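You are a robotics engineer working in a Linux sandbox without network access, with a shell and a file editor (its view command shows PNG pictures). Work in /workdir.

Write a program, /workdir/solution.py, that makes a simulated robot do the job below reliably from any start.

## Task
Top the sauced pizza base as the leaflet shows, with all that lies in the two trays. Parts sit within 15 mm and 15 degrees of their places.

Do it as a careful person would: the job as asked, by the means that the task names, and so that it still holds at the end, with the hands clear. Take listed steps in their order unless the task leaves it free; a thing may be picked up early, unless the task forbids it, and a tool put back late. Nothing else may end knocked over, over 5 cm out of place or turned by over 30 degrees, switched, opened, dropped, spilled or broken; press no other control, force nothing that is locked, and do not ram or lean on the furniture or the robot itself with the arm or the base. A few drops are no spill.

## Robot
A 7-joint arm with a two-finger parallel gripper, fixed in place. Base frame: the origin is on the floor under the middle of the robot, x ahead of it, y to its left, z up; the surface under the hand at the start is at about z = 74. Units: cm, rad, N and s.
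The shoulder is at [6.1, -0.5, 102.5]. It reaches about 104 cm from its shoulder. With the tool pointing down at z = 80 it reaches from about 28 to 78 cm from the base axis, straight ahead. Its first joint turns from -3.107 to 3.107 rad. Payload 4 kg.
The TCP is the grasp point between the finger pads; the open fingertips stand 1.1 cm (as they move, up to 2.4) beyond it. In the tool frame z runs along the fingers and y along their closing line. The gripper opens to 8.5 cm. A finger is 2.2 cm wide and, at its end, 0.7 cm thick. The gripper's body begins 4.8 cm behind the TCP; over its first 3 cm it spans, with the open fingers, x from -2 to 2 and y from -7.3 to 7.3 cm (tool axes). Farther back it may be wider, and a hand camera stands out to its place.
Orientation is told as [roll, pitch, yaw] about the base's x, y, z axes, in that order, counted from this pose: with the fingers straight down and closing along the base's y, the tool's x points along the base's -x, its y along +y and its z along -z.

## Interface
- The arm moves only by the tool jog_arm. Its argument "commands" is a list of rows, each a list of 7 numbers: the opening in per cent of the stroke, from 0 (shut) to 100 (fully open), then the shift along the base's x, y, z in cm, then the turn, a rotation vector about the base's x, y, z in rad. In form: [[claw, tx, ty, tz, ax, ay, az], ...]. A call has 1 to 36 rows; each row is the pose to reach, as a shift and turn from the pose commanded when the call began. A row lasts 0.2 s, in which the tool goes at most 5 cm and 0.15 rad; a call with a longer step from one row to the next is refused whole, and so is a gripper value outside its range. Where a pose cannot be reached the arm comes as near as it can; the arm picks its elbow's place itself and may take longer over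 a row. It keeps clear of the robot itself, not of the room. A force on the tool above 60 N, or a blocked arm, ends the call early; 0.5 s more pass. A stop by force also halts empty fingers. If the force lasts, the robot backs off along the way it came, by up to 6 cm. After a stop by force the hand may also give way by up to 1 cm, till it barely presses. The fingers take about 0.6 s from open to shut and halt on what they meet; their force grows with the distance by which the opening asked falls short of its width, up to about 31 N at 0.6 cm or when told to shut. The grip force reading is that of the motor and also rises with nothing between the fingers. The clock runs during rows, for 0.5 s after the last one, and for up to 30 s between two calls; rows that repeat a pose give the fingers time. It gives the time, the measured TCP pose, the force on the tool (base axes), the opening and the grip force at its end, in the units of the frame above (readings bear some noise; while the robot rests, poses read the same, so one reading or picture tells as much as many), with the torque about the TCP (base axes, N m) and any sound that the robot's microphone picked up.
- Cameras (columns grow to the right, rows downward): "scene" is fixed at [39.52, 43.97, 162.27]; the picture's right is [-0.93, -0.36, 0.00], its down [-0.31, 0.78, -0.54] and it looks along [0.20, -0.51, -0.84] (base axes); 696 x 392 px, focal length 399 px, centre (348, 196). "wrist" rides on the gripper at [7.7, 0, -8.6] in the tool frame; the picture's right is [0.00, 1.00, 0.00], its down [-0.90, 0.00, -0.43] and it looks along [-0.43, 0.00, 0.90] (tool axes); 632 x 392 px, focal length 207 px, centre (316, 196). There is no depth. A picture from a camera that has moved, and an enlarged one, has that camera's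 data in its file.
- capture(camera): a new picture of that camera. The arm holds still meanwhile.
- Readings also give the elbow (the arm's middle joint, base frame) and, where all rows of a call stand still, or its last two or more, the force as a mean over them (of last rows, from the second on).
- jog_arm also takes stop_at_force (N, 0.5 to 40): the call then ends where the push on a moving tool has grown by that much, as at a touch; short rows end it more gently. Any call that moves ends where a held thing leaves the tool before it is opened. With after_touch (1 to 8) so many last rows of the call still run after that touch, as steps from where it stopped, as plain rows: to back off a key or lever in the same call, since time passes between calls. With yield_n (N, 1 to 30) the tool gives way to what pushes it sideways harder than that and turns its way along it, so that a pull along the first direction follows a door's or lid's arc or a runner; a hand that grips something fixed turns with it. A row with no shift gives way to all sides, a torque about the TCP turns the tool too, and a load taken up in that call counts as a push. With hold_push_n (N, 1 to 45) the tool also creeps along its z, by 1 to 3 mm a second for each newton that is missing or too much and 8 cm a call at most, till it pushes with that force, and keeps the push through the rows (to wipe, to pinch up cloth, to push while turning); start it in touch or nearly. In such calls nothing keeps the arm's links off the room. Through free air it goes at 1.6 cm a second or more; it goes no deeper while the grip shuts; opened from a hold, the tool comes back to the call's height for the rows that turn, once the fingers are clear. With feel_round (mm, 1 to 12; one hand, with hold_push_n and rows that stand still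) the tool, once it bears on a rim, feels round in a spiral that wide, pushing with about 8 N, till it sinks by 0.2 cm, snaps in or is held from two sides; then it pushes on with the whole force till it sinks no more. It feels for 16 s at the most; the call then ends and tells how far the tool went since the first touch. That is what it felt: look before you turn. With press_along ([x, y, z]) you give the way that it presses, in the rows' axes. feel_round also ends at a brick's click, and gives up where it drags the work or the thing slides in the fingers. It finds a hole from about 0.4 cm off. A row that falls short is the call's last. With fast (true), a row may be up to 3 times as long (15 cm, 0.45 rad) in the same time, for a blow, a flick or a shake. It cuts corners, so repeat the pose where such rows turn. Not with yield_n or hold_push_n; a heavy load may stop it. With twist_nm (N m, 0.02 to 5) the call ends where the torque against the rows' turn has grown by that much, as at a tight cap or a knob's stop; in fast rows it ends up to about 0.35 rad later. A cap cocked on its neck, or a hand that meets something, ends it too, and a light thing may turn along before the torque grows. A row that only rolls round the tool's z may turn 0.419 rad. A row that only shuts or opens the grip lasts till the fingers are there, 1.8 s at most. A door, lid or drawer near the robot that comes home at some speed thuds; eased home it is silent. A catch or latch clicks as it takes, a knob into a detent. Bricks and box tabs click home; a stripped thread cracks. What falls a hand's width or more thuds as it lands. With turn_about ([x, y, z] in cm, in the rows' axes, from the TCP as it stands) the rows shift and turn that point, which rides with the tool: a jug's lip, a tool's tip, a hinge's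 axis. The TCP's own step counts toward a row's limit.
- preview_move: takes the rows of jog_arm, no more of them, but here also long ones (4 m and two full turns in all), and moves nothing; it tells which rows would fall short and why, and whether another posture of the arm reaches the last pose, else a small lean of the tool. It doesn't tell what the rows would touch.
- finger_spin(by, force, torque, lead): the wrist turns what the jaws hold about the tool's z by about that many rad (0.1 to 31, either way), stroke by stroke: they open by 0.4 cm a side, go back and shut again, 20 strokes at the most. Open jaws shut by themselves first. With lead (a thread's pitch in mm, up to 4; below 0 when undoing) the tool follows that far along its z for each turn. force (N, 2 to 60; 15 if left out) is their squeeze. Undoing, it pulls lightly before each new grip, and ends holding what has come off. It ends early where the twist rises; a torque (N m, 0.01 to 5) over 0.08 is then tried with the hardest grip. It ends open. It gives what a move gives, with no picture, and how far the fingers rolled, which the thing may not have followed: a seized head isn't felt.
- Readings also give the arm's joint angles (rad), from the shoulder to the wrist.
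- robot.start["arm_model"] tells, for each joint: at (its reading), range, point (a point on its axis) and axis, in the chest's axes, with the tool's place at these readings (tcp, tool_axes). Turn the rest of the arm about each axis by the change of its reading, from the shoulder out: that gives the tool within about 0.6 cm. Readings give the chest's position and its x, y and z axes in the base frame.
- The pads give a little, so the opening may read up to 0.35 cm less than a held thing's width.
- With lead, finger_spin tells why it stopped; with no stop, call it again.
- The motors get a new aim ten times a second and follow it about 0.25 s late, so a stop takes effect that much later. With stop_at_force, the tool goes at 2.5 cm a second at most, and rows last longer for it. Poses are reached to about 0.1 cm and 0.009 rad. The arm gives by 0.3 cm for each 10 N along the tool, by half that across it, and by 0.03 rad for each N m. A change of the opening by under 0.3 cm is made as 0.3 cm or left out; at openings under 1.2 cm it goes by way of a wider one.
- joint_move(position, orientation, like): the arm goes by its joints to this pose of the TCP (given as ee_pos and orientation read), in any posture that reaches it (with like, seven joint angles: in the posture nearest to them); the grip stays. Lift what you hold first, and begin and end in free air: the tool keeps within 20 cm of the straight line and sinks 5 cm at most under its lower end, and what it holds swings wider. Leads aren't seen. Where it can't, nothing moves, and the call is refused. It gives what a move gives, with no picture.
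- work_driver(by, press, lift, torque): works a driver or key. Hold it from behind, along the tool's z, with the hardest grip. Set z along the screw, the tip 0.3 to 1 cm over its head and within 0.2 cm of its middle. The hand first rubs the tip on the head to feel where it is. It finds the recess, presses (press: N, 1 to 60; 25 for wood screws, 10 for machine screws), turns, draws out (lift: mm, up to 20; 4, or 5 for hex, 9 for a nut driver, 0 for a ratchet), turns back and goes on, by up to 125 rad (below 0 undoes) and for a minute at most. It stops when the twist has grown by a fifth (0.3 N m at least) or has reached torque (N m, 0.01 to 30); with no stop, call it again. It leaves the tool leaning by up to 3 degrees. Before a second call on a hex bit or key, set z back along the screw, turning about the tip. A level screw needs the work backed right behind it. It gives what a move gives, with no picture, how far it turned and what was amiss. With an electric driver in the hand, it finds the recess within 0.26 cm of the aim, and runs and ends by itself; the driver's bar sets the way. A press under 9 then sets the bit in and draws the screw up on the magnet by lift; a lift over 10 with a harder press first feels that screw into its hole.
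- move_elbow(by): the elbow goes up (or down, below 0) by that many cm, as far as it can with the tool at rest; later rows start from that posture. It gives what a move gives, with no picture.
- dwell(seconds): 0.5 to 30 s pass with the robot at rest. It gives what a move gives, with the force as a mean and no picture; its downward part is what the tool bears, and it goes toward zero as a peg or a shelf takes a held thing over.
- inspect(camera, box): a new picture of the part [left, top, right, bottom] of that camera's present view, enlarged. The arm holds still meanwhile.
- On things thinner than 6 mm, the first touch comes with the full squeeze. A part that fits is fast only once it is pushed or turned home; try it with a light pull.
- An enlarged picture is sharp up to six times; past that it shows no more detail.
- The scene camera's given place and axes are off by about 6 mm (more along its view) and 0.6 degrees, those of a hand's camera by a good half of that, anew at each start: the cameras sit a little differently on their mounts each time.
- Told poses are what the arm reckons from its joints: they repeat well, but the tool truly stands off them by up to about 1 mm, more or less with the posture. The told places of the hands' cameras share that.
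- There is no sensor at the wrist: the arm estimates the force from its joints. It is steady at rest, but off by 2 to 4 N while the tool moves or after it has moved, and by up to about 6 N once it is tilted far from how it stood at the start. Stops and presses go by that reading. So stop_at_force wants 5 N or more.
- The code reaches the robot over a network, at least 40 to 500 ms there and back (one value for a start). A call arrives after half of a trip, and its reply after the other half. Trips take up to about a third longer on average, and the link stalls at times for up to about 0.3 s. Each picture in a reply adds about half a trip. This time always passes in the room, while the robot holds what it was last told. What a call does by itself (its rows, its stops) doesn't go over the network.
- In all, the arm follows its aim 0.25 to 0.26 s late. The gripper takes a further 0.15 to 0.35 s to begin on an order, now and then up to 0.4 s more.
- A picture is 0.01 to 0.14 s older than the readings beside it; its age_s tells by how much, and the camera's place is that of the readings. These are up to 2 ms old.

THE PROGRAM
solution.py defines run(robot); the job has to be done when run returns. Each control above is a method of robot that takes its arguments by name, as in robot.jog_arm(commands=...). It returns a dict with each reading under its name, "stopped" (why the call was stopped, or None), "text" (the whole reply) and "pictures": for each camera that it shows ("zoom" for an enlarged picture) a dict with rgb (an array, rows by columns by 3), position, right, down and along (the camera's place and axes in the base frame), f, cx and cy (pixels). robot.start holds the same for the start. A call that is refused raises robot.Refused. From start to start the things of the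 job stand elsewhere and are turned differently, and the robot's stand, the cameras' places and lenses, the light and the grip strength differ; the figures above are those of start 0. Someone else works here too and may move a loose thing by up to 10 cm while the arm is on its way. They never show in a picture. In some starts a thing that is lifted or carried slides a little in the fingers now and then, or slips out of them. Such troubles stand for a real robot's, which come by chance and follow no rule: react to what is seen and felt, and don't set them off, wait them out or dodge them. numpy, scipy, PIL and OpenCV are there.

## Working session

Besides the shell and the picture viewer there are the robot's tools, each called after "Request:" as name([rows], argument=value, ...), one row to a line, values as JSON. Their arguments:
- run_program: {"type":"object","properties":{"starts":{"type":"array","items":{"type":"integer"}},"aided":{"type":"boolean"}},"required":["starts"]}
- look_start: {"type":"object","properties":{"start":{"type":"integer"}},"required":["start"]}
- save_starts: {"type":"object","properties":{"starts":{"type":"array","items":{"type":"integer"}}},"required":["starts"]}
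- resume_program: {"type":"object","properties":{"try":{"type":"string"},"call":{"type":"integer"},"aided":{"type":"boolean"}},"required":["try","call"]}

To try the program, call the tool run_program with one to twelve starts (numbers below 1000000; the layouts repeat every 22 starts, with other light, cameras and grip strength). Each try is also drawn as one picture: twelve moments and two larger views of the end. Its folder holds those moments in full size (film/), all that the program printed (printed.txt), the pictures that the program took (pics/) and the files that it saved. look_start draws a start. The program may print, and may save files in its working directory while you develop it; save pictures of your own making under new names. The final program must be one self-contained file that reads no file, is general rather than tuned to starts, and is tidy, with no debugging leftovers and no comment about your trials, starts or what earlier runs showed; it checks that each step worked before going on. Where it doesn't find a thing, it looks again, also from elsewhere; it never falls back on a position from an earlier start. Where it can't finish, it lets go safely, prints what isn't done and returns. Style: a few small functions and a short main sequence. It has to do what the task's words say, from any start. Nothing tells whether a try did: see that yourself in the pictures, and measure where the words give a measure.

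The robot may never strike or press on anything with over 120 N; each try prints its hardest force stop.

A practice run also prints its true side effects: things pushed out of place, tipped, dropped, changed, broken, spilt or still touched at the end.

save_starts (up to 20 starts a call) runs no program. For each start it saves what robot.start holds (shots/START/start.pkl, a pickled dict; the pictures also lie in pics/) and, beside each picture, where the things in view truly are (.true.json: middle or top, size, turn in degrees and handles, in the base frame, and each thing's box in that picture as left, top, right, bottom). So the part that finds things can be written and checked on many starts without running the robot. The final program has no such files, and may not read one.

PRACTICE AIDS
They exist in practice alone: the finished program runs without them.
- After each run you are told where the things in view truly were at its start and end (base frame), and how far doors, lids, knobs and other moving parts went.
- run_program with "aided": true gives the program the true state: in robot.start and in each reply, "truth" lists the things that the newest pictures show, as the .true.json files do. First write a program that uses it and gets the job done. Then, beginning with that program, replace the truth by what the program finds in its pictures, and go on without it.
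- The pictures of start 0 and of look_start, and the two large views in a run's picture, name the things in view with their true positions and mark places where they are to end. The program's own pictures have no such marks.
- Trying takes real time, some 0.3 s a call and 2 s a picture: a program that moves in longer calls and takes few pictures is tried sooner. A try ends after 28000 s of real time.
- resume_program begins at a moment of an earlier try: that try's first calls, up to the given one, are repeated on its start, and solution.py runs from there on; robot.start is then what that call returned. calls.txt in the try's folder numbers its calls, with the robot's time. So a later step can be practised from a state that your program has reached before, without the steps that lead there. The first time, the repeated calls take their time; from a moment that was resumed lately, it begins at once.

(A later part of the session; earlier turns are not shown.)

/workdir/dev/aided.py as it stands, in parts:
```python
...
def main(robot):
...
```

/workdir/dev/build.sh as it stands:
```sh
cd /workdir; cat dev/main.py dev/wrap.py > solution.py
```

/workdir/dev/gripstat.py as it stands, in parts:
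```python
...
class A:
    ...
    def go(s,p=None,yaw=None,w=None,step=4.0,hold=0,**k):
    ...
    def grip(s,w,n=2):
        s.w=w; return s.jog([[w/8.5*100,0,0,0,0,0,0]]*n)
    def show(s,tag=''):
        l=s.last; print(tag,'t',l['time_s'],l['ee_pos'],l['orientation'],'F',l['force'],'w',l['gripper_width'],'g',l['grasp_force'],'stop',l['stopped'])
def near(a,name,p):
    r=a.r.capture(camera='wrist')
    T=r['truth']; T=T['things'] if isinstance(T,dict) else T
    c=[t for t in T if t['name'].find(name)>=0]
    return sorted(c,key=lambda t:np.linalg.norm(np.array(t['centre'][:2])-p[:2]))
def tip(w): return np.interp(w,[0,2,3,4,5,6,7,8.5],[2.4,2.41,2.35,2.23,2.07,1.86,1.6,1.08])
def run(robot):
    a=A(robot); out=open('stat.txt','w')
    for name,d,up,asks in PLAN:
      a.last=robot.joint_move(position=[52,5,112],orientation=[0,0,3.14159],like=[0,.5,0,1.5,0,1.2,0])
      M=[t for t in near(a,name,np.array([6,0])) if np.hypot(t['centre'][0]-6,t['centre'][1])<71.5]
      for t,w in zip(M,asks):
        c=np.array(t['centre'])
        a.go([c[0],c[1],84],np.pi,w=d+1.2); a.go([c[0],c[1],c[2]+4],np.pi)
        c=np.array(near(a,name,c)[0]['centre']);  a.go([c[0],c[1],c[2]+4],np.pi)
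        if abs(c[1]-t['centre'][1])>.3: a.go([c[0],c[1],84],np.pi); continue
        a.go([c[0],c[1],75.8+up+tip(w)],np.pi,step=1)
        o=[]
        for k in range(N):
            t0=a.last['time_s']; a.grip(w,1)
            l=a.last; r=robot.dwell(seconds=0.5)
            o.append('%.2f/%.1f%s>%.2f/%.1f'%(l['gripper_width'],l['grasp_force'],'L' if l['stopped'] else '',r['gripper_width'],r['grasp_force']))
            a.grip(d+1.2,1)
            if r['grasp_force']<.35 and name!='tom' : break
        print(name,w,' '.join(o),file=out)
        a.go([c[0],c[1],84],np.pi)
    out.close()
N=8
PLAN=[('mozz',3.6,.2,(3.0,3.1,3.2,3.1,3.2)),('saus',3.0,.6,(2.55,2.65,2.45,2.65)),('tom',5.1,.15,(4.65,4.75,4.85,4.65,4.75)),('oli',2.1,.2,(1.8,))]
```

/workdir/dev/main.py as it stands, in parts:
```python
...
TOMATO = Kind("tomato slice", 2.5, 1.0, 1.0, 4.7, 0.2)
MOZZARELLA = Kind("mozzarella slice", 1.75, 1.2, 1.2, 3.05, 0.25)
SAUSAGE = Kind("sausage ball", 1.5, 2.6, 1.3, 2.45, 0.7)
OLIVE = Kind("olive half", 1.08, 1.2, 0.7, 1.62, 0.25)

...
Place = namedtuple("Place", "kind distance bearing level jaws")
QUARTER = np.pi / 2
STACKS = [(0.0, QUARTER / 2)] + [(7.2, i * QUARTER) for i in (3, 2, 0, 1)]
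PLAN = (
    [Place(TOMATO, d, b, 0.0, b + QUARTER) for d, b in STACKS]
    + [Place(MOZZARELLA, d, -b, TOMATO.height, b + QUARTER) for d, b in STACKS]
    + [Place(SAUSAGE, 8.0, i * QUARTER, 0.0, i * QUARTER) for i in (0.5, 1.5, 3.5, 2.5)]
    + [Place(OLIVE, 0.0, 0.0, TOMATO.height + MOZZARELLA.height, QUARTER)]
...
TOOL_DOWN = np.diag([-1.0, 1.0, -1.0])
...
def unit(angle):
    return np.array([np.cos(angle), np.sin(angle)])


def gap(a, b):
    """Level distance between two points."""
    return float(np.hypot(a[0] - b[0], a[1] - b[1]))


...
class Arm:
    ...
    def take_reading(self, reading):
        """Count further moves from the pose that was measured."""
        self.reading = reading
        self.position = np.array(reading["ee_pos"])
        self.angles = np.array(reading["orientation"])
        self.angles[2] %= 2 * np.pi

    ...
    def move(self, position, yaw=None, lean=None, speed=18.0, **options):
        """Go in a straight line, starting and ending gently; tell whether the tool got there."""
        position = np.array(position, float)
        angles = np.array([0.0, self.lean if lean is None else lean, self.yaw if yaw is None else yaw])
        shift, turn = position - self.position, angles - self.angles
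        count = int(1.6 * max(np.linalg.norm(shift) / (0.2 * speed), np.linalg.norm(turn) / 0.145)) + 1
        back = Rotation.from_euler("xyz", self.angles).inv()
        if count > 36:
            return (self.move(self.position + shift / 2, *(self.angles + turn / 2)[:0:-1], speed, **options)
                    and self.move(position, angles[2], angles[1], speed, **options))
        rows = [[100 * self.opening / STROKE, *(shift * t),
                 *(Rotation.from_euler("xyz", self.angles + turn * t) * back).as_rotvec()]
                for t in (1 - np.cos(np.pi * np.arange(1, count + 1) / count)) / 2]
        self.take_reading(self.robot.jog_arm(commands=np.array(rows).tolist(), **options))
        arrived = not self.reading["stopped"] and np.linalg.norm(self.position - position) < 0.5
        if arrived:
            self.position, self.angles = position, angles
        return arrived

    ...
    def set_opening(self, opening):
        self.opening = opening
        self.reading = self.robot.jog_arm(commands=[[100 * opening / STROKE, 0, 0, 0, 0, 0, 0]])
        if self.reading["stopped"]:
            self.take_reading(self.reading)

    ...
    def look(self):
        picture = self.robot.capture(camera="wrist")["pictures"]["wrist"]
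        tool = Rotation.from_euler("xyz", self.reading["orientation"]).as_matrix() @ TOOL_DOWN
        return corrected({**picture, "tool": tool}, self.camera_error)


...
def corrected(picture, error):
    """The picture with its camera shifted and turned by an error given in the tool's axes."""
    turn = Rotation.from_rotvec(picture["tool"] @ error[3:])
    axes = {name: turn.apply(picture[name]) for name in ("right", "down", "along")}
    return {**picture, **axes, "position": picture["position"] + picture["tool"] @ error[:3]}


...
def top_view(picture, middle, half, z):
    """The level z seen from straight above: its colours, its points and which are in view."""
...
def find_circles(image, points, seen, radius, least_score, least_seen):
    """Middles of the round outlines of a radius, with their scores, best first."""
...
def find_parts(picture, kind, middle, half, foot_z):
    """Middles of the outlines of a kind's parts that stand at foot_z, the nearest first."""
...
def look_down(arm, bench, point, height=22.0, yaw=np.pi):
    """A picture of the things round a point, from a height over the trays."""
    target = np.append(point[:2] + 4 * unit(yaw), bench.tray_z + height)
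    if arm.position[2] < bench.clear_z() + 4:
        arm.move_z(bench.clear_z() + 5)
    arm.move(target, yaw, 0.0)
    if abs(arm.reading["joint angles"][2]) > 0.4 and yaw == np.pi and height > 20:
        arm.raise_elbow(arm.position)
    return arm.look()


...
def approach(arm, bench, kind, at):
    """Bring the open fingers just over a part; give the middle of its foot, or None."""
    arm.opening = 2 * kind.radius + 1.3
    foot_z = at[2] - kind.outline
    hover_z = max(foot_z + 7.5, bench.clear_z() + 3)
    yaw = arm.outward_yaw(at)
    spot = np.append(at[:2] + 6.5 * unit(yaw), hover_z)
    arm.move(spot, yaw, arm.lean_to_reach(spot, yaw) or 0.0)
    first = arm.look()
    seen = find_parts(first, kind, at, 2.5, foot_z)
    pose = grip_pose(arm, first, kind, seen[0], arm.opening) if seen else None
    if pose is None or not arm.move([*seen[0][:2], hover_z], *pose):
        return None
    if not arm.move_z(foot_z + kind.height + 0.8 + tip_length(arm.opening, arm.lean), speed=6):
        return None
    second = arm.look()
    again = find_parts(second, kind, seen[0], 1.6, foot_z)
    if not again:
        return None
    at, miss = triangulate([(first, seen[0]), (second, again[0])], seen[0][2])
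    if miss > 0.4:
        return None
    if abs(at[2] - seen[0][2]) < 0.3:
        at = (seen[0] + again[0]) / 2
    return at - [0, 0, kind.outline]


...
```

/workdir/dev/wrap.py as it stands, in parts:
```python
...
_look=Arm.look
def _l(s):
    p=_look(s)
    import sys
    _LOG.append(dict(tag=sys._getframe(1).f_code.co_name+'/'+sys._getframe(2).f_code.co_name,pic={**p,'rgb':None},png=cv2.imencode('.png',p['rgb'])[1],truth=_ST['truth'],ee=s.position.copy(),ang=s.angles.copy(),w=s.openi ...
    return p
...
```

```bash
cd /workdir && cat > dev/show1.py <<'EOF'
import pickle,sys,cv2,numpy as np
sys.path.insert(0,'dev')
import main as M
L=pickle.load(open(sys.argv[1],'rb'))
for i,e in enumerate(L):
    print(i,e['n'],e['tag'],np.round(e['ee'],1),np.round(e['ang'],2),e['w'])
EOF
python dev/show1.py runs/011_start0/log.pkl | tail -50; ls runs/011_start0; cat runs/011_start0/printed.txt; cat runs/010_start8/stat.txt runs/010_start0/stat.txt runs/010_start2/stat.txt
```

```text
55 169 approach/g [ 57.1 -27.5  83.3] [0.   0.   2.65] 4.8
56 172 approach/g [ 62.9 -30.5  79.9] [0.   0.   2.66] 4.8
57 179 put/fill [55.9 -4.1 82.2] [0.   0.   3.14] 3.05
58 184 look_down/is_seated [59.1 -4.1 95.8] [0.   0.   3.14] 4.5
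59 186 look_down/find_loose [59.  -4.6 95.8] [0.   0.   3.14] 4.5
60 188 approach/g [ 49.4 -27.1  83.3] [0.   0.   2.59] 4.8
61 191 approach/g [ 54.9 -30.5  79.9] [0.   0.   2.76] 4.8
62 198 put/fill [70.3 -4.  82.2] [0.   0.   3.14] 3.05
63 203 look_down/is_seated [59.1 -4.1 95.8] [0.   0.   3.14] 4.5
64 205 look_down/find_loose [59.  -4.6 95.8] [0.   0.   3.14] 4.5
65 207 approach/g [ 49.7 -33.   83.3] [0.  0.  2.5] 4.8
66 210 approach/g [ 54.9 -36.9  79.9] [0.  0.  2.5] 4.8
67 217 put/fill [ 63.1 -11.3  82.2] [0.   0.   1.57] 3.05
68 222 look_down/is_seated [59.1 -4.1 95.8] [0.   0.   3.14] 4.5
69 224 look_down/find_loose [59.  -4.6 95.8] [0.   0.   3.14] 4.5
70 226 approach/g [ 64.9 -22.4  83.3] [0.   0.   2.78] 4.3
71 229 approach/g [ 70.8 -24.2  81.4] [0.   0.   2.79] 4.3
72 236 put/fill [68.7  1.6 82.7] [0.   0.   2.36] 2.45
73 241 look_down/is_seated [59.  -4.1 95.8] [0.   0.   3.14] 4.0
74 243 look_down/find_loose [59.  -4.6 95.8] [0.   0.   3.14] 4.0
75 245 approach/g [ 65.2 -28.6  83.3] [0.  0.  2.7] 4.3
76 248 approach/g [ 70.9 -30.6  81.5] [0.   0.06 3.23] 4.3
77 255 put/fill [57.4  1.6 83.2] [0.   0.06 3.93] 2.45
78 260 look_down/is_seated [59.1 -4.1 95.8] [0.   0.   3.14] 4.0
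79 262 look_down/find_loose [59.  -4.6 95.8] [0.   0.   3.14] 4.0
80 264 look_down/find_loose [59.  19.4 97.8] [0.   0.   3.14] 4.0
81 266 look_down/find_loose [ 59.1 -28.6  97.8] [0.   0.   3.14] 4.0
82 268 approach/g [ 57.4 -33.5  83.3] [0.   0.   2.57] 4.3
83 271 approach/g [ 62.8 -36.9  81.4] [0.   0.   2.57] 4.3
84 278 put/fill [68.8 -9.7 83.1] [0.   0.   3.93] 2.45
85 283 look_down/is_seated [59.1 -4.1 95.8] [0.   0.   3.14] 4.0
86 285 look_down/find_loose [59.  -4.6 95.8] [0.   0.   3.14] 4.0
87 287 approach/g [ 65.  -32.3  83.3] [0.   0.   2.65] 4.3
88 290 approach/g [ 70.9 -36.9  81.5] [0.   0.15 2.45] 4.3
89 297 put/fill [57.5 -9.8 83.2] [0.   0.15 2.36] 2.45
90 302 look_down/is_seated [59.1 -4.1 95.8] [0.   0.   3.14] 4.0
91 304 look_down/find_loose [59.  -4.6 95.8] [0.   0.   3.14] 4.0
92 306 approach/g [65.1 23.  83.3] [0.   0.   3.52] 3.46
93 309 approach/g [71.2 26.7 80.2] [0.   0.03 3.54] 3.46
94 318 look_down/find_loose [59.  -4.6 95.8] [0.   0.   3.14] 3.16
95 320 approach/g [65.1 23.  83.3] [0.   0.   3.52] 3.46
96 323 approach/g [71.2 26.8 80.2] [0.   0.03 3.54] 3.46
97 332 look_down/find_loose [59.  -4.6 95.8] [0.   0.   3.14] 3.16
98 334 approach/g [65.1 23.1 83.3] [0.   0.   3.52] 3.46
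99 337 approach/g [71.2 26.7 80.2] [0.   0.03 3.54] 3.46
100 346 look_down/find_loose [59.  -4.6 95.8] [0.   0.   3.14] 3.16
101 348 approach/g [65.1 23.  83.3] [0.   0.   3.52] 3.46
102 351 approach/g [71.2 26.7 80.2] [0.   0.03 3.54] 3.46
103 358 put/fill [63.1 -4.1 82.7] [0.   0.03 3.14] 1.62
104 363 look_down/is_seated [59.1 -4.1 95.8] [0.   0.   3.14] 3.16
calls.txt
film
film.png
log.pkl
pics
printed.txt
solution.py
trace.txt
The pizza is topped.
mozz 3.0 3.28/11.7>3.28/12.1 3.28/10.5>3.28/10.5 3.28/9.9>3.28/10.3 3.28/10.2>3.28/10.1 3.28/10.1>3.28/10.0 3.28/10.0>3.28/10.1 3.28/10.4>3.28/10.2 3.28/10.2>3.28/10.3
mozz 3.1 3.35/7.5>3.35/7.0 3.31/9.4>3.31/8.6 3.31/14.4>3.31/8.9 3.31/9.7>3.31/9.3 3.31/8.8>3.31/9.1 3.35/8.5>3.35/8.7 3.31/8.5>3.31/8.4 3.31/9.4>3.31/9.7
mozz 3.2 4.21/1.3>3.24/1.4 3.24/0.7>3.24/0.9 3.24/0.6>3.24/0.5 3.28/0.5>3.28/0.4 3.20/1.5>3.24/1.4 3.24/0.8>3.24/0.1
mozz 3.2 3.31/3.4>3.31/3.1 3.31/3.5>3.31/3.0 3.31/3.6>3.31/2.9 3.31/3.5>3.31/3.5 3.31/3.4>3.31/3.3 3.31/3.1>3.31/3.2 3.31/3.1>3.31/3.7 3.31/3.3>3.31/4.0
saus 2.55 2.74/13.9>2.52/0.1
saus 2.65 2.84/4.2>2.84/4.2 2.84/4.2>2.84/3.8 2.84/4.4>2.84/3.3 2.66/26.0>2.66/0.0
saus 2.45 2.74/12.0>2.74/11.8 2.77/9.9>2.77/10.2 2.77/10.4>2.77/10.2 2.77/10.0>2.77/9.9 2.77/10.0>2.77/10.0 2.77/9.4>2.77/9.8 2.77/10.0>2.77/9.3 2.74/10.4>2.74/9.9
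saus 2.65 2.84/4.3>2.84/4.6 2.88/4.7>2.88/4.3 2.81/5.6>2.81/5.8 2.84/4.8>2.84/4.4 2.84/4.4>2.84/4.1 2.81/5.5>2.81/5.8 2.84/4.6>2.84/4.5 2.84/4.0>2.84/3.8
tom 4.65 4.72/1.9>4.72/1.5 4.75/1.0L>4.75/1.5 4.68/1.5>4.72/2.2 4.64/1.4>4.64/1.7 4.68/1.3>4.68/1.1 4.64/1.5>4.64/1.9 4.68/1.3>4.68/1.4 4.64/1.5>4.64/1.8
tom 4.75 4.75/2.4>4.75/1.4 4.93/0.0L>4.68/1.7 4.72/2.3>4.72/1.4 4.75/2.1>4.75/1.4 4.79/1.3>4.79/1.5 4.72/1.9>4.72/1.2 4.72/1.6>4.72/1.4 4.75/1.5>4.75/1.9
tom 4.85 4.93/1.2>4.93/1.0 4.72/1.6>4.72/1.2 5.00/0.1L>5.00/0.0 5.00/0.1L>5.00/9.8 4.93/0.9>4.93/1.0 4.72/1.6>4.72/1.6 5.00/0.1L>4.90/6.3 4.90/0.9>4.90/0.3
tom 4.65 4.61/2.1>4.64/2.4 4.75/2.2L>4.75/0.9 4.68/1.3>4.72/2.1 4.57/2.4>4.57/2.8 4.68/2.1>4.72/2.0 4.57/3.0>4.57/2.9 4.68/1.8>4.72/1.1 4.61/2.6>4.61/2.9
tom 4.75 4.72/1.2>4.72/0.7 4.75/1.3>4.75/0.9 4.79/0.8>4.79/1.4 4.72/1.5>4.72/1.9 4.75/1.2>4.75/1.3 4.75/1.2>4.79/1.1 4.79/1.0>4.79/0.5 4.72/1.5>4.72/2.0
oli 1.8 1.94/7.6>1.94/7.9 1.94/8.3>1.94/8.4 1.94/4.9>1.94/5.1 1.76/0.4>1.76/0.1
mozz 3.1 3.32/7.5>3.32/7.7 3.32/7.0>3.32/7.0 3.28/11.5>3.32/7.1 3.32/7.5>3.32/7.5 3.32/7.4>3.32/7.7 3.32/6.7>3.32/6.6 3.32/8.6>3.32/7.8 3.28/11.2>3.32/7.3
mozz 3.2 3.36/5.7>3.36/5.2 3.40/4.3>3.40/4.4 3.56/0.1>3.20/0.6 3.24/0.0>3.24/0.4 3.24/0.6>3.24/0.1
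mozz 3.1 3.36/7.0>3.36/7.5 3.32/7.7>3.36/8.0 3.36/7.3>3.36/7.4 3.32/8.4>3.32/8.0 3.36/7.2>3.36/6.7 3.32/8.3>3.32/7.9 3.32/8.2>3.32/8.6 3.36/7.0>3.36/7.3
mozz 3.2 3.40/5.2>3.40/5.1 3.40/5.8>3.40/5.5 3.40/5.9>3.40/5.3 4.20/0.0>3.20/0.1
saus 2.55 2.80/7.1>2.80/6.6 2.80/7.0>2.80/6.9 2.80/7.4>2.80/7.1 2.76/7.5>2.76/7.3 2.80/7.4>2.80/7.3 2.76/8.2>2.76/7.4 2.76/8.1>2.76/8.4 2.76/7.6>2.76/7.6
saus 2.65 2.84/5.5>2.84/5.2 2.88/3.7>2.88/4.1 2.84/5.1>2.84/5.6 2.88/3.7>2.88/4.1 2.84/4.8>2.84/5.3 2.84/4.2>2.84/3.9 2.84/5.2>2.84/5.4 2.84/3.7>2.84/4.0
tom 4.65 4.72/1.0L>4.72/1.0 4.56/2.1>4.56/2.6 4.72/1.4>4.72/1.3 4.84/1.1L>4.72/0.0 4.68/0.8>4.72/1.1 4.64/1.5>4.64/1.6 4.68/1.7>4.72/1.7 4.60/1.4>4.64/2.3
tom 4.75 4.72/2.2>4.72/1.5 4.80/1.6>4.76/1.2 4.80/1.4>4.80/1.2 4.72/2.0>4.72/1.1 4.76/1.9>4.76/1.0 4.80/0.8>4.80/0.9 4.72/1.4>4.72/1.6 4.72/1.8>4.72/1.8
tom 4.85 5.00/0.0L>5.00/0.0 4.44/16.0>4.92/0.7 4.72/21.3>5.00/0.1 4.88/0.0L>4.92/1.2 4.88/1.5>4.88/1.0 4.92/1.8>4.92/0.8 4.28/11.5>4.92/0.7 4.88/0.0L>4.92/0.2
tom 4.65 4.64/2.5>4.64/1.4 4.64/1.5>4.64/2.0 4.20/15.0>4.76/0.9 4.72/1.7>4.72/1.2 4.64/1.8>4.60/1.6 4.56/3.8>4.56/2.4 4.72/2.1>4.68/1.7 4.64/1.8>4.68/1.7
tom 4.75 4.80/0.6>4.80/1.5 4.72/1.3>4.72/1.2 4.80/0.6L>4.80/0.8 4.72/1.1>4.72/1.3 4.68/1.8>4.68/1.1 4.68/1.6>4.68/1.4 4.72/1.2>4.72/0.8 4.72/1.9>4.72/1.7
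oli 1.8 1.96/4.5>1.96/4.2 2.00/1.2L>1.88/1.2 1.84/1.9>1.84/1.7 1.88/0.4>1.88/1.0 1.84/2.1>1.84/1.7 1.88/0.3>1.88/1.2 1.84/1.3>1.84/1.7 1.88/0.8>1.88/0.5
mozz 3.0 3.31/7.8>3.31/6.7 3.31/8.1>3.31/8.0 3.31/7.1>3.31/7.0 3.31/6.9>3.31/6.5 3.31/7.3>3.31/7.3 3.31/6.6>3.31/6.4 3.31/6.7>3.31/6.7 3.31/6.2>3.31/6.7
mozz 3.1 3.34/3.9>3.34/3.8 3.34/4.5>3.34/5.0 3.34/4.7>3.34/5.1 3.34/4.9>3.34/4.3 3.34/4.9>3.34/4.7 3.34/5.2>3.34/5.0 3.34/5.1>3.34/5.5 3.34/5.1>3.34/5.3
mozz 3.2 3.38/3.7>3.38/3.9 3.38/3.0>3.38/3.3 3.38/4.4>3.38/3.6 3.38/3.4>3.38/3.1 3.38/4.6>3.38/4.4 3.38/3.3>3.38/3.4 3.38/4.4>3.38/3.7 3.38/2.9>3.38/3.3
mozz 3.1 3.31/5.6>3.31/5.3 3.31/5.4>3.34/5.3 3.34/5.2>3.34/5.1 3.34/5.2>3.34/5.3 3.34/4.8>3.34/4.8 3.34/5.0>3.34/5.1 3.34/4.5>3.34/5.2 3.34/4.7>3.34/4.8
mozz 3.2 3.38/3.9>3.38/4.6 3.38/2.7>3.38/3.3 3.34/3.9>3.38/4.5 3.38/2.9>3.38/2.8 3.34/4.0>3.34/3.7 3.38/3.4>3.38/3.4 3.34/4.4>3.34/3.8 3.38/3.6>3.38/3.5
saus 2.55 2.81/5.2>2.81/4.7 2.81/4.8>2.81/5.5 2.81/5.3>2.81/4.5 2.81/5.1>2.81/5.5 2.81/5.3>2.81/5.0 2.81/4.6>2.81/5.3 2.81/5.0>2.81/5.0 2.81/4.6>2.81/5.3
saus 2.65 2.85/3.4>2.85/3.6 2.89/3.3>2.89/2.8 2.85/3.8>2.85/4.1 2.89/3.1>2.89/3.3 2.85/5.5>2.62/21.2 2.74/1.5>2.77/1.5 2.74/1.3>2.74/1.8 2.77/1.5>2.77/1.3
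saus 2.45 2.85/6.9>2.85/7.9 2.85/7.3>2.85/7.6 2.85/7.9>2.85/7.7 2.85/7.6>2.85/7.7 2.85/7.4>2.85/7.3 2.81/7.9>2.81/7.3 2.81/7.2>2.81/7.2 2.81/8.0>2.81/7.5
saus 2.65 2.93/3.5>2.89/2.5 2.89/4.2>2.89/4.2 2.93/4.1>2.93/3.2 2.89/4.5>2.89/4.2 2.93/3.3>2.93/2.8 2.89/4.1>2.89/4.2 2.93/3.6>2.93/3.1 2.89/4.2>2.89/4.1
tom 4.65 4.45/17.7>4.71/1.5 4.71/1.0L>4.67/1.5 4.71/1.1>4.10/10.5 4.67/1.3>4.67/0.6 4.71/1.1>4.71/0.9 4.67/1.8L>4.67/1.2 4.71/1.4>4.71/1.0 4.14/10.5>4.75/1.1
tom 4.75 4.79/1.9>4.75/0.7 4.83/1.3>4.83/0.9 4.79/1.4>4.75/1.7 4.83/1.2>4.83/0.8 4.75/2.0>4.75/1.4 4.79/0.9>4.83/1.2 4.75/0.9>4.75/0.7 4.83/1.5>4.83/1.2
tom 4.85 4.90/0.1L>4.98/0.8 4.90/0.9>4.90/1.7 4.29/9.5>4.83/0.7 4.90/1.9>4.90/1.4 4.86/0.0L>4.98/0.7 4.86/0.9>4.86/0.9 4.90/1.0>4.90/0.8 4.75/17.3>4.90/0.2
tom 4.65 4.71/1.8>4.71/1.4 4.52/1.8L>4.52/2.4 4.71/1.4>4.71/1.0 4.67/1.9>4.67/1.4 4.75/1.9>4.71/1.4 4.71/1.7>4.67/1.4 4.75/1.8>4.60/6.8 4.71/1.4>4.71/1.5
tom 4.75 4.60/19.0>4.83/1.8 4.79/0.3>4.75/0.8 4.79/1.3>4.79/0.6 4.64/11.8>4.79/1.3 4.79/0.6>4.79/0.6 4.67/1.2>4.67/2.0 4.79/1.2>4.79/0.6 4.22/10.7>4.79/0.6
oli 1.8 1.98/4.2>1.98/4.3 2.01/2.9>2.01/2.6 1.98/4.4>1.98/4.1 1.98/3.4>2.01/3.0 1.98/4.8>1.98/4.1 1.98/2.8>2.01/3.1 1.98/4.2>1.98/4.2 1.98/2.9>2.01/2.2
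```

```bash
cd /workdir && cat > dev/show2.py <<'EOF'
import pickle,sys,cv2,numpy as np
L=pickle.load(open(sys.argv[1],'rb'))
ims=[]
for i in map(int,sys.argv[3:]):
    e=L[i]; im=cv2.imdecode(e['png'],1)[...,::-1].copy()
    cv2.putText(im,str(i),(5,20),0,0.7,(0,255,0),2)
    ims.append(im)
while len(ims)%2: ims.append(ims[0]*0)
cv2.imwrite(sys.argv[2],np.vstack([np.hstack(ims[i:i+2]) for i in range(0,len(ims),2)]))
EOF
python dev/show2.py runs/011_start0/log.pkl /tmp/a.png 92 93 70 71 88 104
```

```text
(no output)
```

View /tmp/a.png

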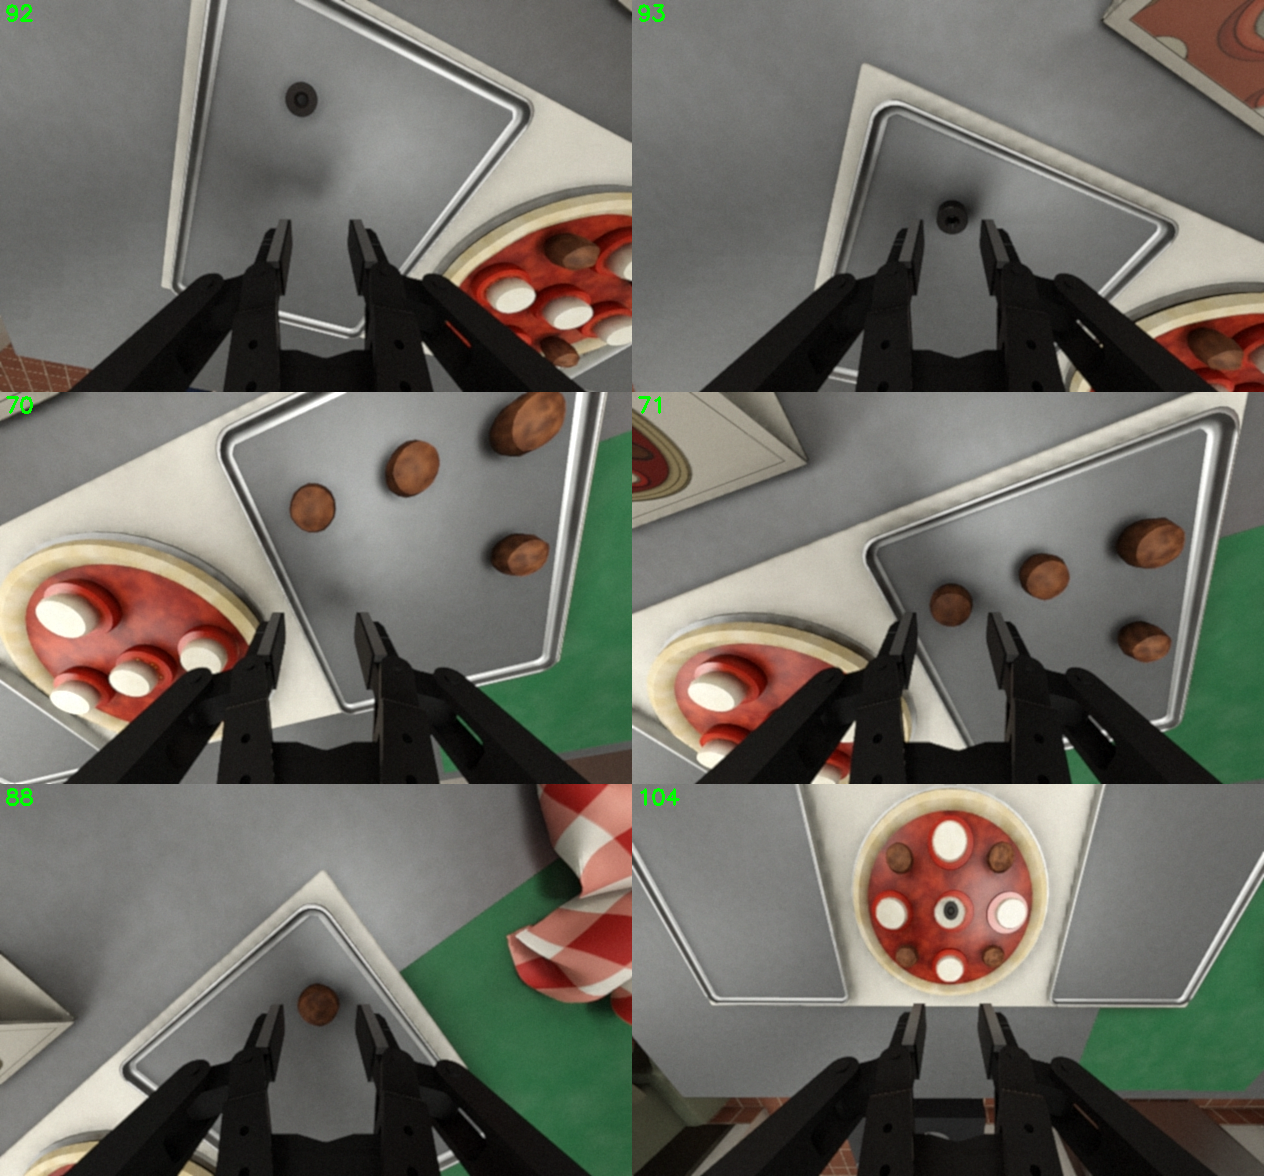

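```bash
cd /workdir && python - <<'EOF'
s=open('dev/gripstat.py').read()
s=s[:s.index('def run(robot)')]
s+='''
def run(robot):
    a=A(robot); out=open('stat.txt','w')
    a.last=robot.joint_move(position=[52,5,112],orientation=[0,0,3.14159],like=[0,.5,0,1.5,0,1.2,0])
    t=near(a,'oli',np.array([6,0]))[0]
    print(t,file=out)
    c=np.array(t['centre'])
    for k in range(3):
        a.go([c[0],c[1],84],np.pi,w=3.4); a.go([c[0],c[1],c[2]+4],np.pi)
        c0=c; c=np.array(near(a,'oli',c)[0]['centre'])
        if np.linalg.norm(c-c0)<.3: break
    a.go([c[0],c[1],75.8+.25+tip(2)],np.pi,step=1)
    a.show('down'); print(a.last['ee_pos'],c,file=out)
    for w,N in PLAN:
        o=[]
        for k in range(N):
            a.grip(w,1)
            l=a.last; r=robot.dwell(seconds=1.0)
            o.append('%.2f/%.1f%s>%.2f/%.1f'%(l['gripper_width'],l['grasp_force'],'L' if l['stopped'] else '',r['gripper_width'],r['grasp_force']))
            a.grip(3.4,1)
            if r['grasp_force']<.5: break
        t=near(a,'oli',c)[0]
        print(w,' '.join(o),t['size'],t['centre'],file=out)
        if r['grasp_force']<.5: break
    a.go([c[0],c[1],84],np.pi)
    out.close()
PLAN=[(1.7,8),(1.64,8)]
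'''
open('dev/olstat.py','w').write(s)
open('solution.py','w').write(s)
EOF
```

```text
(no output)
```

Request:
run_program(starts=[8,0,2,1], aided=true)

```text
start 8: the program ran to its end; ended at 80 s after 57 calls; force stops 0; side effects: none; picture: runs/012_start8/film.png
truly, at the start (base frame, cm): thick tomato slice middle [49.6, 23.2, 76.3], turned -90.0 degrees; thick tomato slice middle [49.6, 31.8, 76.3], turned -67.0 degrees; thick tomato slice middle [58.0, 23.2, 76.3], turned -44.0 degrees; thick tomato slice middle [58.0, 31.8, 76.3], turned -21.0 degrees; thick tomato slice middle [66.4, 23.2, 76.3], turned 2.0 degrees; mozzarella slice middle [50.0, -19.1, 76.4], turned -90.0 degrees; mozzarella slice middle [50.0, -25.5, 76.4], turned -90.0 degrees; mozzarella slice middle [50.0, -31.9, 76.4], turned -90.0 degrees; mozzarella slice middle [58.0, -19.1, 76.4], turned -90.0 degrees; mozzarella slice middle [58.0, -25.5, 76.4], turned -90.0 degrees; sausage ball middle [58.0, -31.9, 77.1], turned -90.0 degrees; sausage ball middle [66.0, -19.1, 77.1], turned -20.0 degrees; sausage ball middle [66.0, -25.5, 77.1], turned 50.0 degrees; sausage ball middle [66.0, -31.9, 77.1], turned 120.0 degrees; olive half middle [66.4, 31.8, 76.4], turned -90.0 degrees; sauced pizza base middle [58.0, 1.0, 76.5], turned -90.0 degrees
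truly, at the end (base frame, cm): thick tomato slice middle [49.6, 23.2, 76.3], turned -90.0 degrees; thick tomato slice middle [49.6, 31.8, 76.3], turned -67.0 degrees; thick tomato slice middle [58.0, 23.2, 76.3], turned -44.0 degrees; thick tomato slice middle [58.0, 31.8, 76.3], turned -21.0 degrees; thick tomato slice middle [66.4, 23.2, 76.3], turned 2.0 degrees; mozzarella slice middle [50.0, -19.1, 76.4], turned -90.0 degrees; mozzarella slice middle [50.0, -25.5, 76.4], turned -90.0 degrees; mozzarella slice middle [50.0, -31.9, 76.4], turned -90.0 degrees; mozzarella slice middle [58.0, -19.1, 76.4], turned -90.0 degrees; mozzarella slice middle [58.0, -25.5, 76.4], turned -90.0 degrees; sausage ball middle [58.0, -31.9, 77.1], turned -90.0 degrees; sausage ball middle [66.0, -19.1, 77.1], turned -20.0 degrees; sausage ball middle [66.0, -25.5, 77.1], turned 50.0 degrees; sausage ball middle [66.0, -31.9, 77.1], turned 120.0 degrees; olive half middle [66.4, 31.8, 76.4], turned -90.0 degrees; topping tray middle [58.0, 27.5, 76.0], turned -90.0 degrees
down t 13.3 [66.31, 31.84, 78.44] [0.0, 0.0, -3.142] F [-0.4, -0.5, 1.7] w 3.35 g 0.0 stop None

start 0: the program ran to its end; ended at 37 s after 17 calls; force stops 0; side effects: pz olive broken; picture: runs/012_start0/film.png
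truly, at the start (base frame, cm): thick tomato slice middle [54.6, 18.2, 76.3], turned -90.0 degrees; thick tomato slice middle [54.6, 26.8, 76.3], turned -67.0 degrees; thick tomato slice middle [63.0, 18.2, 76.3], turned -44.0 degrees; thick tomato slice middle [63.0, 26.8, 76.3], turned -21.0 degrees; thick tomato slice middle [71.4, 18.2, 76.3], turned 2.0 degrees; mozzarella slice middle [55.0, -24.1, 76.4], turned -90.0 degrees; mozzarella slice middle [55.0, -30.5, 76.4], turned -90.0 degrees; mozzarella slice middle [55.0, -36.9, 76.4], turned -90.0 degrees; mozzarella slice middle [63.0, -24.1, 76.4], turned -90.0 degrees; mozzarella slice middle [63.0, -30.5, 76.4], turned -90.0 degrees; sausage ball middle [63.0, -36.9, 77.1], turned -90.0 degrees; sausage ball middle [71.0, -24.1, 77.1], turned -20.0 degrees; sausage ball middle [71.0, -30.5, 77.1], turned 50.0 degrees; sausage ball middle [71.0, -36.9, 77.1], turned 120.0 degrees; olive half middle [71.4, 26.8, 76.4], turned -90.0 degrees; sauced pizza base middle [63.0, -4.0, 76.5], turned -90.0 degrees
truly, at the end (base frame, cm): thick tomato slice middle [54.8, 18.4, 76.3], turned -89.0 degrees; thick tomato slice middle [54.7, 27.0, 76.3], turned -66.0 degrees; thick tomato slice middle [63.2, 18.5, 76.3], turned -43.0 degrees; thick tomato slice middle [63.1, 27.1, 76.3], turned -20.0 degrees; thick tomato slice middle [71.6, 18.6, 76.3], turned 3.0 degrees; mozzarella slice middle [55.0, -24.1, 76.4], turned -90.0 degrees; mozzarella slice middle [55.0, -30.5, 76.4], turned -90.0 degrees; mozzarella slice middle [55.0, -36.9, 76.4], turned -90.0 degrees; mozzarella slice middle [63.0, -24.1, 76.4], turned -90.0 degrees; mozzarella slice middle [63.0, -30.5, 76.4], turned -90.0 degrees; sausage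 ball middle [63.0, -36.9, 77.1], turned -90.0 degrees; sausage ball middle [71.0, -24.1, 77.1], turned -20.0 degrees; sausage ball middle [71.0, -30.5, 77.1], turned 50.0 degrees; sausage ball middle [71.0, -36.9, 77.1], turned 120.0 degrees; olive half middle [71.5, 26.9, 76.4], turned -89.0 degrees; topping tray middle [63.1, 22.8, 76.0], turned -89.0 degrees
down t 17.3 [71.33, 26.75, 78.08] [0.0, -0.007, -3.14] F [0.1, -0.8, 0.6] w 3.36 g 0.0 stop None

start 2: the program ran to its end; ended at 79 s after 57 calls; force stops 0; side effects: none; picture: runs/012_start2/film.png
truly, at the start (base frame, cm): thick tomato slice middle [49.6, 18.2, 76.3], turned -90.0 degrees; thick tomato slice middle [49.6, 26.8, 76.3], turned -67.0 degrees; thick tomato slice middle [58.0, 18.2, 76.3], turned -44.0 degrees; thick tomato slice middle [58.0, 26.8, 76.3], turned -21.0 degrees; thick tomato slice middle [66.4, 18.2, 76.3], turned 2.0 degrees; mozzarella slice middle [50.0, -24.1, 76.4], turned -90.0 degrees; mozzarella slice middle [50.0, -30.5, 76.4], turned -90.0 degrees; mozzarella slice middle [50.0, -36.9, 76.4], turned -90.0 degrees; mozzarella slice middle [58.0, -24.1, 76.4], turned -90.0 degrees; mozzarella slice middle [58.0, -30.5, 76.4], turned -90.0 degrees; sausage ball middle [58.0, -36.9, 77.1], turned -90.0 degrees; sausage ball middle [66.0, -24.1, 77.1], turned -20.0 degrees; sausage ball middle [66.0, -30.5, 77.1], turned 50.0 degrees; sausage ball middle [66.0, -36.9, 77.1], turned 120.0 degrees; olive half middle [66.4, 26.8, 76.4], turned -90.0 degrees; sauced pizza base middle [58.0, -4.0, 76.5], turned -90.0 degrees
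truly, at the end (base frame, cm): thick tomato slice middle [49.6, 18.2, 76.3], turned -90.0 degrees; thick tomato slice middle [49.6, 26.8, 76.3], turned -67.0 degrees; thick tomato slice middle [58.0, 18.2, 76.3], turned -44.0 degrees; thick tomato slice middle [58.0, 26.8, 76.3], turned -21.0 degrees; thick tomato slice middle [66.4, 18.2, 76.3], turned 2.0 degrees; mozzarella slice middle [50.0, -24.1, 76.4], turned -90.0 degrees; mozzarella slice middle [50.0, -30.5, 76.4], turned -90.0 degrees; mozzarella slice middle [50.0, -36.9, 76.4], turned -90.0 degrees; mozzarella slice middle [58.0, -24.1, 76.4], turned -90.0 degrees; mozzarella slice middle [58.0, -30.5, 76.4], turned -90.0 degrees; sausage ball middle [58.0, -36.9, 77.1], turned -90.0 degrees; sausage ball middle [66.0, -24.1, 77.1], turned -20.0 degrees; sausage ball middle [66.0, -30.5, 77.1], turned 50.0 degrees; sausage ball middle [66.0, -36.9, 77.1], turned 120.0 degrees; olive half middle [66.4, 26.8, 76.4], turned -90.0 degrees; topping tray middle [58.0, 22.5, 76.0], turned -90.0 degrees
down t 14.3 [66.46, 26.89, 78.5] [-0.009, 0.002, -3.135] F [1.4, 0.8, 0.8] w 3.38 g 0.1 stop None

start 1: the program ran to its end; ended at 20 s after 11 calls; force stops 0; side effects: none; picture: runs/012_start1/film.png
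truly, at the start (base frame, cm): thick tomato slice middle [49.6, 33.2, 76.3], turned -90.0 degrees; thick tomato slice middle [49.6, 41.8, 76.3], turned -67.0 degrees; thick tomato slice middle [58.0, 33.2, 76.3], turned -44.0 degrees; thick tomato slice middle [58.0, 41.8, 76.3], turned -21.0 degrees; thick tomato slice middle [66.4, 33.2, 76.3], turned 2.0 degrees; mozzarella slice middle [50.0, -9.1, 76.4], turned -90.0 degrees; mozzarella slice middle [50.0, -15.5, 76.4], turned -90.0 degrees; mozzarella slice middle [50.0, -21.9, 76.4], turned -90.0 degrees; mozzarella slice middle [58.0, -9.1, 76.4], turned -90.0 degrees; mozzarella slice middle [58.0, -15.5, 76.4], turned -90.0 degrees; sausage ball middle [58.0, -21.9, 77.1], turned -90.0 degrees; sausage ball middle [66.0, -9.1, 77.1], turned -20.0 degrees; sausage ball middle [66.0, -15.5, 77.1], turned 50.0 degrees; sausage ball middle [66.0, -21.9, 77.1], turned 120.0 degrees; olive half middle [66.4, 41.8, 76.4], turned -90.0 degrees; topping tray middle [58.0, 37.5, 76.0], turned -90.0 degrees
truly, at the end (base frame, cm): thick tomato slice middle [49.6, 33.2, 76.3], turned -90.0 degrees; thick tomato slice middle [49.6, 41.8, 76.3], turned -67.0 degrees; thick tomato slice middle [58.0, 33.2, 76.3], turned -44.0 degrees; thick tomato slice middle [58.0, 41.8, 76.3], turned -21.0 degrees; thick tomato slice middle [66.4, 33.2, 76.3], turned 2.0 degrees; mozzarella slice middle [50.0, -9.1, 76.4], turned -90.0 degrees; mozzarella slice middle [50.0, -15.5, 76.4], turned -90.0 degrees; mozzarella slice middle [50.0, -21.9, 76.4], turned -90.0 degrees; mozzarella slice middle [58.0, -9.1, 76.4], turned -90.0 degrees; mozzarella slice middle [58.0, -15.5, 76.4], turned -90.0 degrees; sausage ball middle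 [58.0, -21.9, 77.1], turned -90.0 degrees; sausage ball middle [66.0, -9.1, 77.1], turned -20.0 degrees; sausage ball middle [66.0, -15.5, 77.1], turned 50.0 degrees; sausage ball middle [66.0, -21.9, 77.1], turned 120.0 degrees; olive half middle [66.4, 41.8, 76.4], turned -90.0 degrees; topping tray middle [58.0, 37.5, 76.0], turned -90.0 degrees
down t 14.1 [66.18, 41.65, 80.36] [0.0, 0.009, 3.142] F [0.8, -0.8, 0.6] w 3.37 g 0.1 stop None
```

```bash
cd /workdir && tail -n 20 runs/012_start*/stat.txt
```

```text
==> runs/012_start0/stat.txt <==
{'name': 'olive half', 'centre': [71.4, 26.8, 76.4], 'size': [2.1, 2.1, 1.2], 'yaw': -90.0, 'tilt': 0, 'foot_top_z': [75.8, 77.0]}
[71.33, 26.75, 78.08] [71.4 26.8 76.4]
1.7 1.88/7.7>1.84/7.2 1.84/5.9>1.84/5.9 1.72/0.8L>1.72/0.0 [2.1, 2.1, 1.2] [71.5, 26.9, 76.4]

==> runs/012_start1/stat.txt <==
{'name': 'olive half', 'centre': [66.4, 41.8, 76.4], 'size': [2.1, 2.1, 1.2], 'yaw': -90.0, 'tilt': 0, 'foot_top_z': [75.8, 77.0]}
[66.18, 41.65, 80.36] [66.4 41.8 76.4]
1.7 1.67/0.0>1.67/0.0 [2.1, 2.1, 1.2] [66.4, 41.8, 76.4]

==> runs/012_start2/stat.txt <==
{'name': 'olive half', 'centre': [66.4, 26.8, 76.4], 'size': [2.1, 2.1, 1.2], 'yaw': -90.0, 'tilt': 0, 'foot_top_z': [75.8, 77.0]}
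[66.46, 26.89, 78.5] [66.4 26.8 76.4]
1.7 1.98/4.6>1.98/5.0 1.98/4.8>1.98/4.9 1.98/5.0>1.98/5.4 1.98/4.3>1.98/5.2 1.98/4.4>1.98/5.0 1.98/4.5>1.98/5.1 1.98/4.8>1.98/5.1 1.98/4.8>1.98/5.3 [2.1, 2.1, 1.2] [66.4, 26.8, 76.4]
1.64 1.86/5.8>1.86/6.1 1.86/6.7>1.86/6.1 1.86/5.7>1.86/5.4 1.86/5.5>1.86/5.2 1.86/4.4>1.86/5.2 1.86/4.4>1.86/4.7 1.86/5.2>1.86/4.8 1.86/5.2>1.86/4.9 [2.1, 2.1, 1.2] [66.4, 26.8, 76.4]

==> runs/012_start8/stat.txt <==
{'name': 'olive half', 'centre': [66.4, 31.8, 76.4], 'size': [2.1, 2.1, 1.2], 'yaw': -90.0, 'tilt': 0, 'foot_top_z': [75.8, 77.0]}
[66.31, 31.84, 78.44] [66.4 31.8 76.4]
1.7 1.91/10.6>1.91/10.1 1.91/10.4>1.91/9.9 1.91/10.4>1.91/10.4 1.91/10.4>1.91/10.6 1.91/10.1>1.91/9.8 1.91/10.6>1.91/10.5 1.91/10.7>1.91/10.0 1.91/10.8>1.91/10.5 [2.1, 2.1, 1.2] [66.4, 31.8, 76.4]
1.64 1.80/7.9>1.80/6.9 1.80/9.4>1.80/7.5 1.80/7.1>1.80/7.6 1.80/5.7>1.80/5.2 1.80/8.2>1.80/7.6 1.80/5.4>1.80/5.2 1.80/7.8>1.80/7.2 1.80/6.9>1.80/6.2 [2.1, 2.1, 1.2] [66.4, 31.8, 76.4]
```

```bash
cd /workdir
cat > dev/ev2.py <<'EOF'
import pickle,sys,cv2,numpy as np
sys.path.insert(0,'dev')
import main as M
np.set_printoptions(precision=2,suppress=True,linewidth=200)
L=pickle.load(open(sys.argv[1],'rb'))
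def pic(e): return {**e['pic'],'rgb':cv2.imdecode(e['png'],1)}
for i,e in enumerate(L):
    if not e['tag'].startswith('approach'): continue
    p=pic(e)
    for kind in (M.SAUSAGE,M.OLIVE):
        for t in e['truth']:
            if kind.name in t['name']:
                c=np.array(t['centre'][:2]+[t['foot_top_z'][0]])
                if M.gap(c,e['ee'])>7.5 or abs(e['w']-2*kind.radius-1.3)>.01: continue
                o=[]
                for out in ((1.0,1.3,1.6,1.9) if kind is M.SAUSAGE else (0,.2,.4,.7)):
                    im,pts,seen=M.top_view(p,c,4,c[2]+out)
                    r=M.find_circles(im,pts,seen,kind.radius,.3,.85)
                    r=[x for x in r if M.gap(x[1],c)<1.5]
                    u=M.unit(e['ang'][2]); v=M.unit(e['ang'][2]+np.pi/2)
                    o.append('%.1f: %.2f %s'%(out,r[0][0],np.array([(r[0][1]-c)[:2]@u,(r[0][1]-c)[:2]@v])) if r else '-')
                print(i,kind.name[:3],'%.1f'%M.gap(c,e['ee']),' | '.join(o))
EOF
python dev/ev2.py runs/011_start0/log.pkl
```

```text
70 sau 6.3 1.0: 0.93 [0.18 0.11] | 1.3: 0.94 [0.14 0.11] | 1.6: 0.94 [0.11 0.11] | 1.9: 0.94 [0.08 0.11]
71 sau 0.2 1.0: 0.82 [0.65 0.09] | 1.3: 0.81 [0.38 0.08] | 1.6: 0.83 [0.14 0.08] | 1.9: 0.85 [-0.08  0.08]
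71 sau 6.3 1.0: 0.83 [0.48 0.56] | 1.3: 0.81 [0.3  0.33] | 1.6: 0.81 [0.12 0.11] | 1.9: 0.82 [-0.04 -0.09]
75 sau 6.1 1.0: 0.93 [0.11 0.08] | 1.3: 0.93 [0.07 0.09] | 1.6: 0.94 [0.03 0.1 ] | 1.9: 0.93 [-0.    0.11]
76 sau 0.1 1.0: 0.80 [0.51 0.11] | 1.3: 0.80 [0.29 0.1 ] | 1.6: 0.83 [0.08 0.08] | 1.9: 0.84 [-0.11  0.07]
76 sau 6.3 1.0: 0.81 [0.76 0.66] | 1.3: 0.78 [0.58 0.47] | 1.6: 0.76 [0.36 0.27] | 1.9: 0.73 [0.09 0.02]
82 sau 6.6 1.0: 0.93 [0.17 0.11] | 1.3: 0.94 [0.14 0.1 ] | 1.6: 0.94 [0.12 0.1 ] | 1.9: 0.93 [0.1 0.1]
83 sau 0.2 1.0: 0.72 [0.55 0.15] | 1.3: 0.74 [0.21 0.15] | 1.6: 0.78 [-0.02  0.15] | 1.9: 0.81 [-0.2   0.15]
88 sau 0.1 1.0: 0.83 [0.38 0.1 ] | 1.3: 0.85 [0.22 0.09] | 1.6: 0.87 [0.07 0.09] | 1.9: 0.88 [-0.08  0.1 ]
92 oli 7.4 0.0: 0.97 [0.21 0.02] | 0.2: 0.97 [0.21 0.03] | 0.4: 0.97 [0.21 0.04] | 0.7: 0.97 [0.21 0.06]
93 oli 0.2 0.0: 0.75 [0.22 0.19] | 0.2: 0.76 [0.14 0.18] | 0.4: 0.75 [0.07 0.17] | 0.7: 0.77 [-0.06  0.16]
95 oli 7.4 0.0: 0.93 [0.22 0.02] | 0.2: 0.93 [0.21 0.03] | 0.4: 0.92 [0.21 0.05] | 0.7: 0.91 [0.21 0.07]
96 oli 0.2 0.0: 0.77 [0.27 0.13] | 0.2: 0.76 [0.16 0.13] | 0.4: 0.77 [0.05 0.13] | 0.7: 0.76 [-0.11  0.14]
98 oli 7.4 0.0: 0.93 [0.24 0.04] | 0.2: 0.93 [0.24 0.05] | 0.4: 0.92 [0.24 0.06] | 0.7: 0.91 [0.23 0.09]
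99 oli 0.3 0.0: 0.77 [0.3  0.12] | 0.2: 0.76 [0.19 0.11] | 0.4: 0.76 [0.08 0.11] | 0.7: 0.76 [-0.07  0.12]
101 oli 7.4 0.0: 0.93 [0.24 0.04] | 0.2: 0.93 [0.24 0.05] | 0.4: 0.92 [0.24 0.06] | 0.7: 0.91 [0.24 0.09]
102 oli 0.3 0.0: 0.74 [0.26 0.14] | 0.2: 0.73 [0.15 0.14] | 0.4: 0.73 [0.04 0.16] | 0.7: 0.72 [-0.12  0.17]
```

```bash
cd /workdir && cp dev/main.py dev/main_v1.py && python - <<'EOF'
s=open('dev/main.py').read()
def rep(a,b,n=1):
    global s
    assert s.count(a)==n,(a,s.count(a))
    s=s.replace(a,b)
rep('1.5, 2.6, 1.3, 2.45, 0.7)','1.5, 2.6, 1.65, 2.45, 0.7)')
rep('1.08, 1.2, 0.7, 1.62, 0.25)','1.08, 1.2, 0.15, 1.7, 0.25)')
rep('''STACKS = [(0.0, QUARTER / 2)] + [(7.2, i * QUARTER) for i in (3, 2, 0, 1)]
PLAN = (
    [Place(TOMATO, d, b, 0.0, b + QUARTER) for d, b in STACKS]
    + [Place(MOZZARELLA, d, -b, TOMATO.height, b + QUARTER) for d, b in STACKS]
''','''STACKS = [(d, i * QUARTER) for d, i in ((7.2, 3), (0.0, 0.5), (7.2, 2), (7.2, 0), (7.2, 1))]
PLAN = (
    [Place(TOMATO, d, b, 0.0, b + QUARTER) for d, b in STACKS]
    + [Place(MOZZARELLA, d, -b, TOMATO.height, b + QUARTER) for d, b in STACKS]
''')
rep('''        self.reading = reading
        self.position = np.array''','''        self.reading, self.picture = reading, None
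        self.position = np.array''')
rep('''        back = Rotation.from_euler("xyz", self.angles).inv()
        if count > 36:
            return (self.move(self.position + shift / 2, *(self.angles + turn / 2)[:0:-1], speed, **options)
                    and self.move(position, angles[2], angles[1], speed, **options))
''','''        if count > 36:
            _, half_lean, half_yaw = self.angles + turn / 2
            return (self.move(self.position + shift / 2, half_yaw, half_lean, speed, **options)
                    and self.move(position, angles[2], angles[1], speed, **options))
        back = Rotation.from_euler("xyz", self.angles).inv()
''')
rep('''        self.opening = opening
        self.reading = self.robot''','''        self.opening, self.picture = opening, None
        self.reading = self.robot''')
rep('''        picture = self.robot.capture(camera="wrist")["pictures"]["wrist"]
        tool = Rotation.from_euler("xyz", self.reading["orientation"]).as_matrix() @ TOOL_DOWN
        return corrected({**picture, "tool": tool}, self.camera_error)
''','''        """The hand camera's picture from the present pose."""
        if self.picture is None:
            self.picture = self.robot.capture(camera="wrist")["pictures"]["wrist"]
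        tool = Rotation.from_euler("xyz", self.reading["orientation"]).as_matrix() @ TOOL_DOWN
        return corrected({**self.picture, "tool": tool}, self.camera_error)
''')
rep('''    arm.move(target, yaw, 0.0)
    if abs(arm.reading''','''    if np.linalg.norm(target - arm.position) > 1.5 or abs(yaw - arm.yaw) > 0.05:
        arm.move(target, yaw, 0.0)
    if abs(arm.reading''')
rep('''    if abs(at[2] - seen[0][2]) < 0.3:
        at = (seen[0] + again[0]) / 2
''','''    if abs(at[2] - seen[0][2]) < 0.35:
        at = (seen[0] + again[0]) / 2
''')
rep('find_parts(first, kind, at, 2.5, foot_z)','find_parts(first, kind, at, 3.0, foot_z)')
open('dev/main.py','w').write(s)
w=open('dev/wrap.py').read()
w=w.replace('''    p=_look(s)
''','''    new=s.picture is None
    p=_look(s)
    if not new: return p
''')
open('dev/wrap.py','w').write(w)
EOF
sh dev/build.sh; python -c "import solution"
```

```text
(no output)
```

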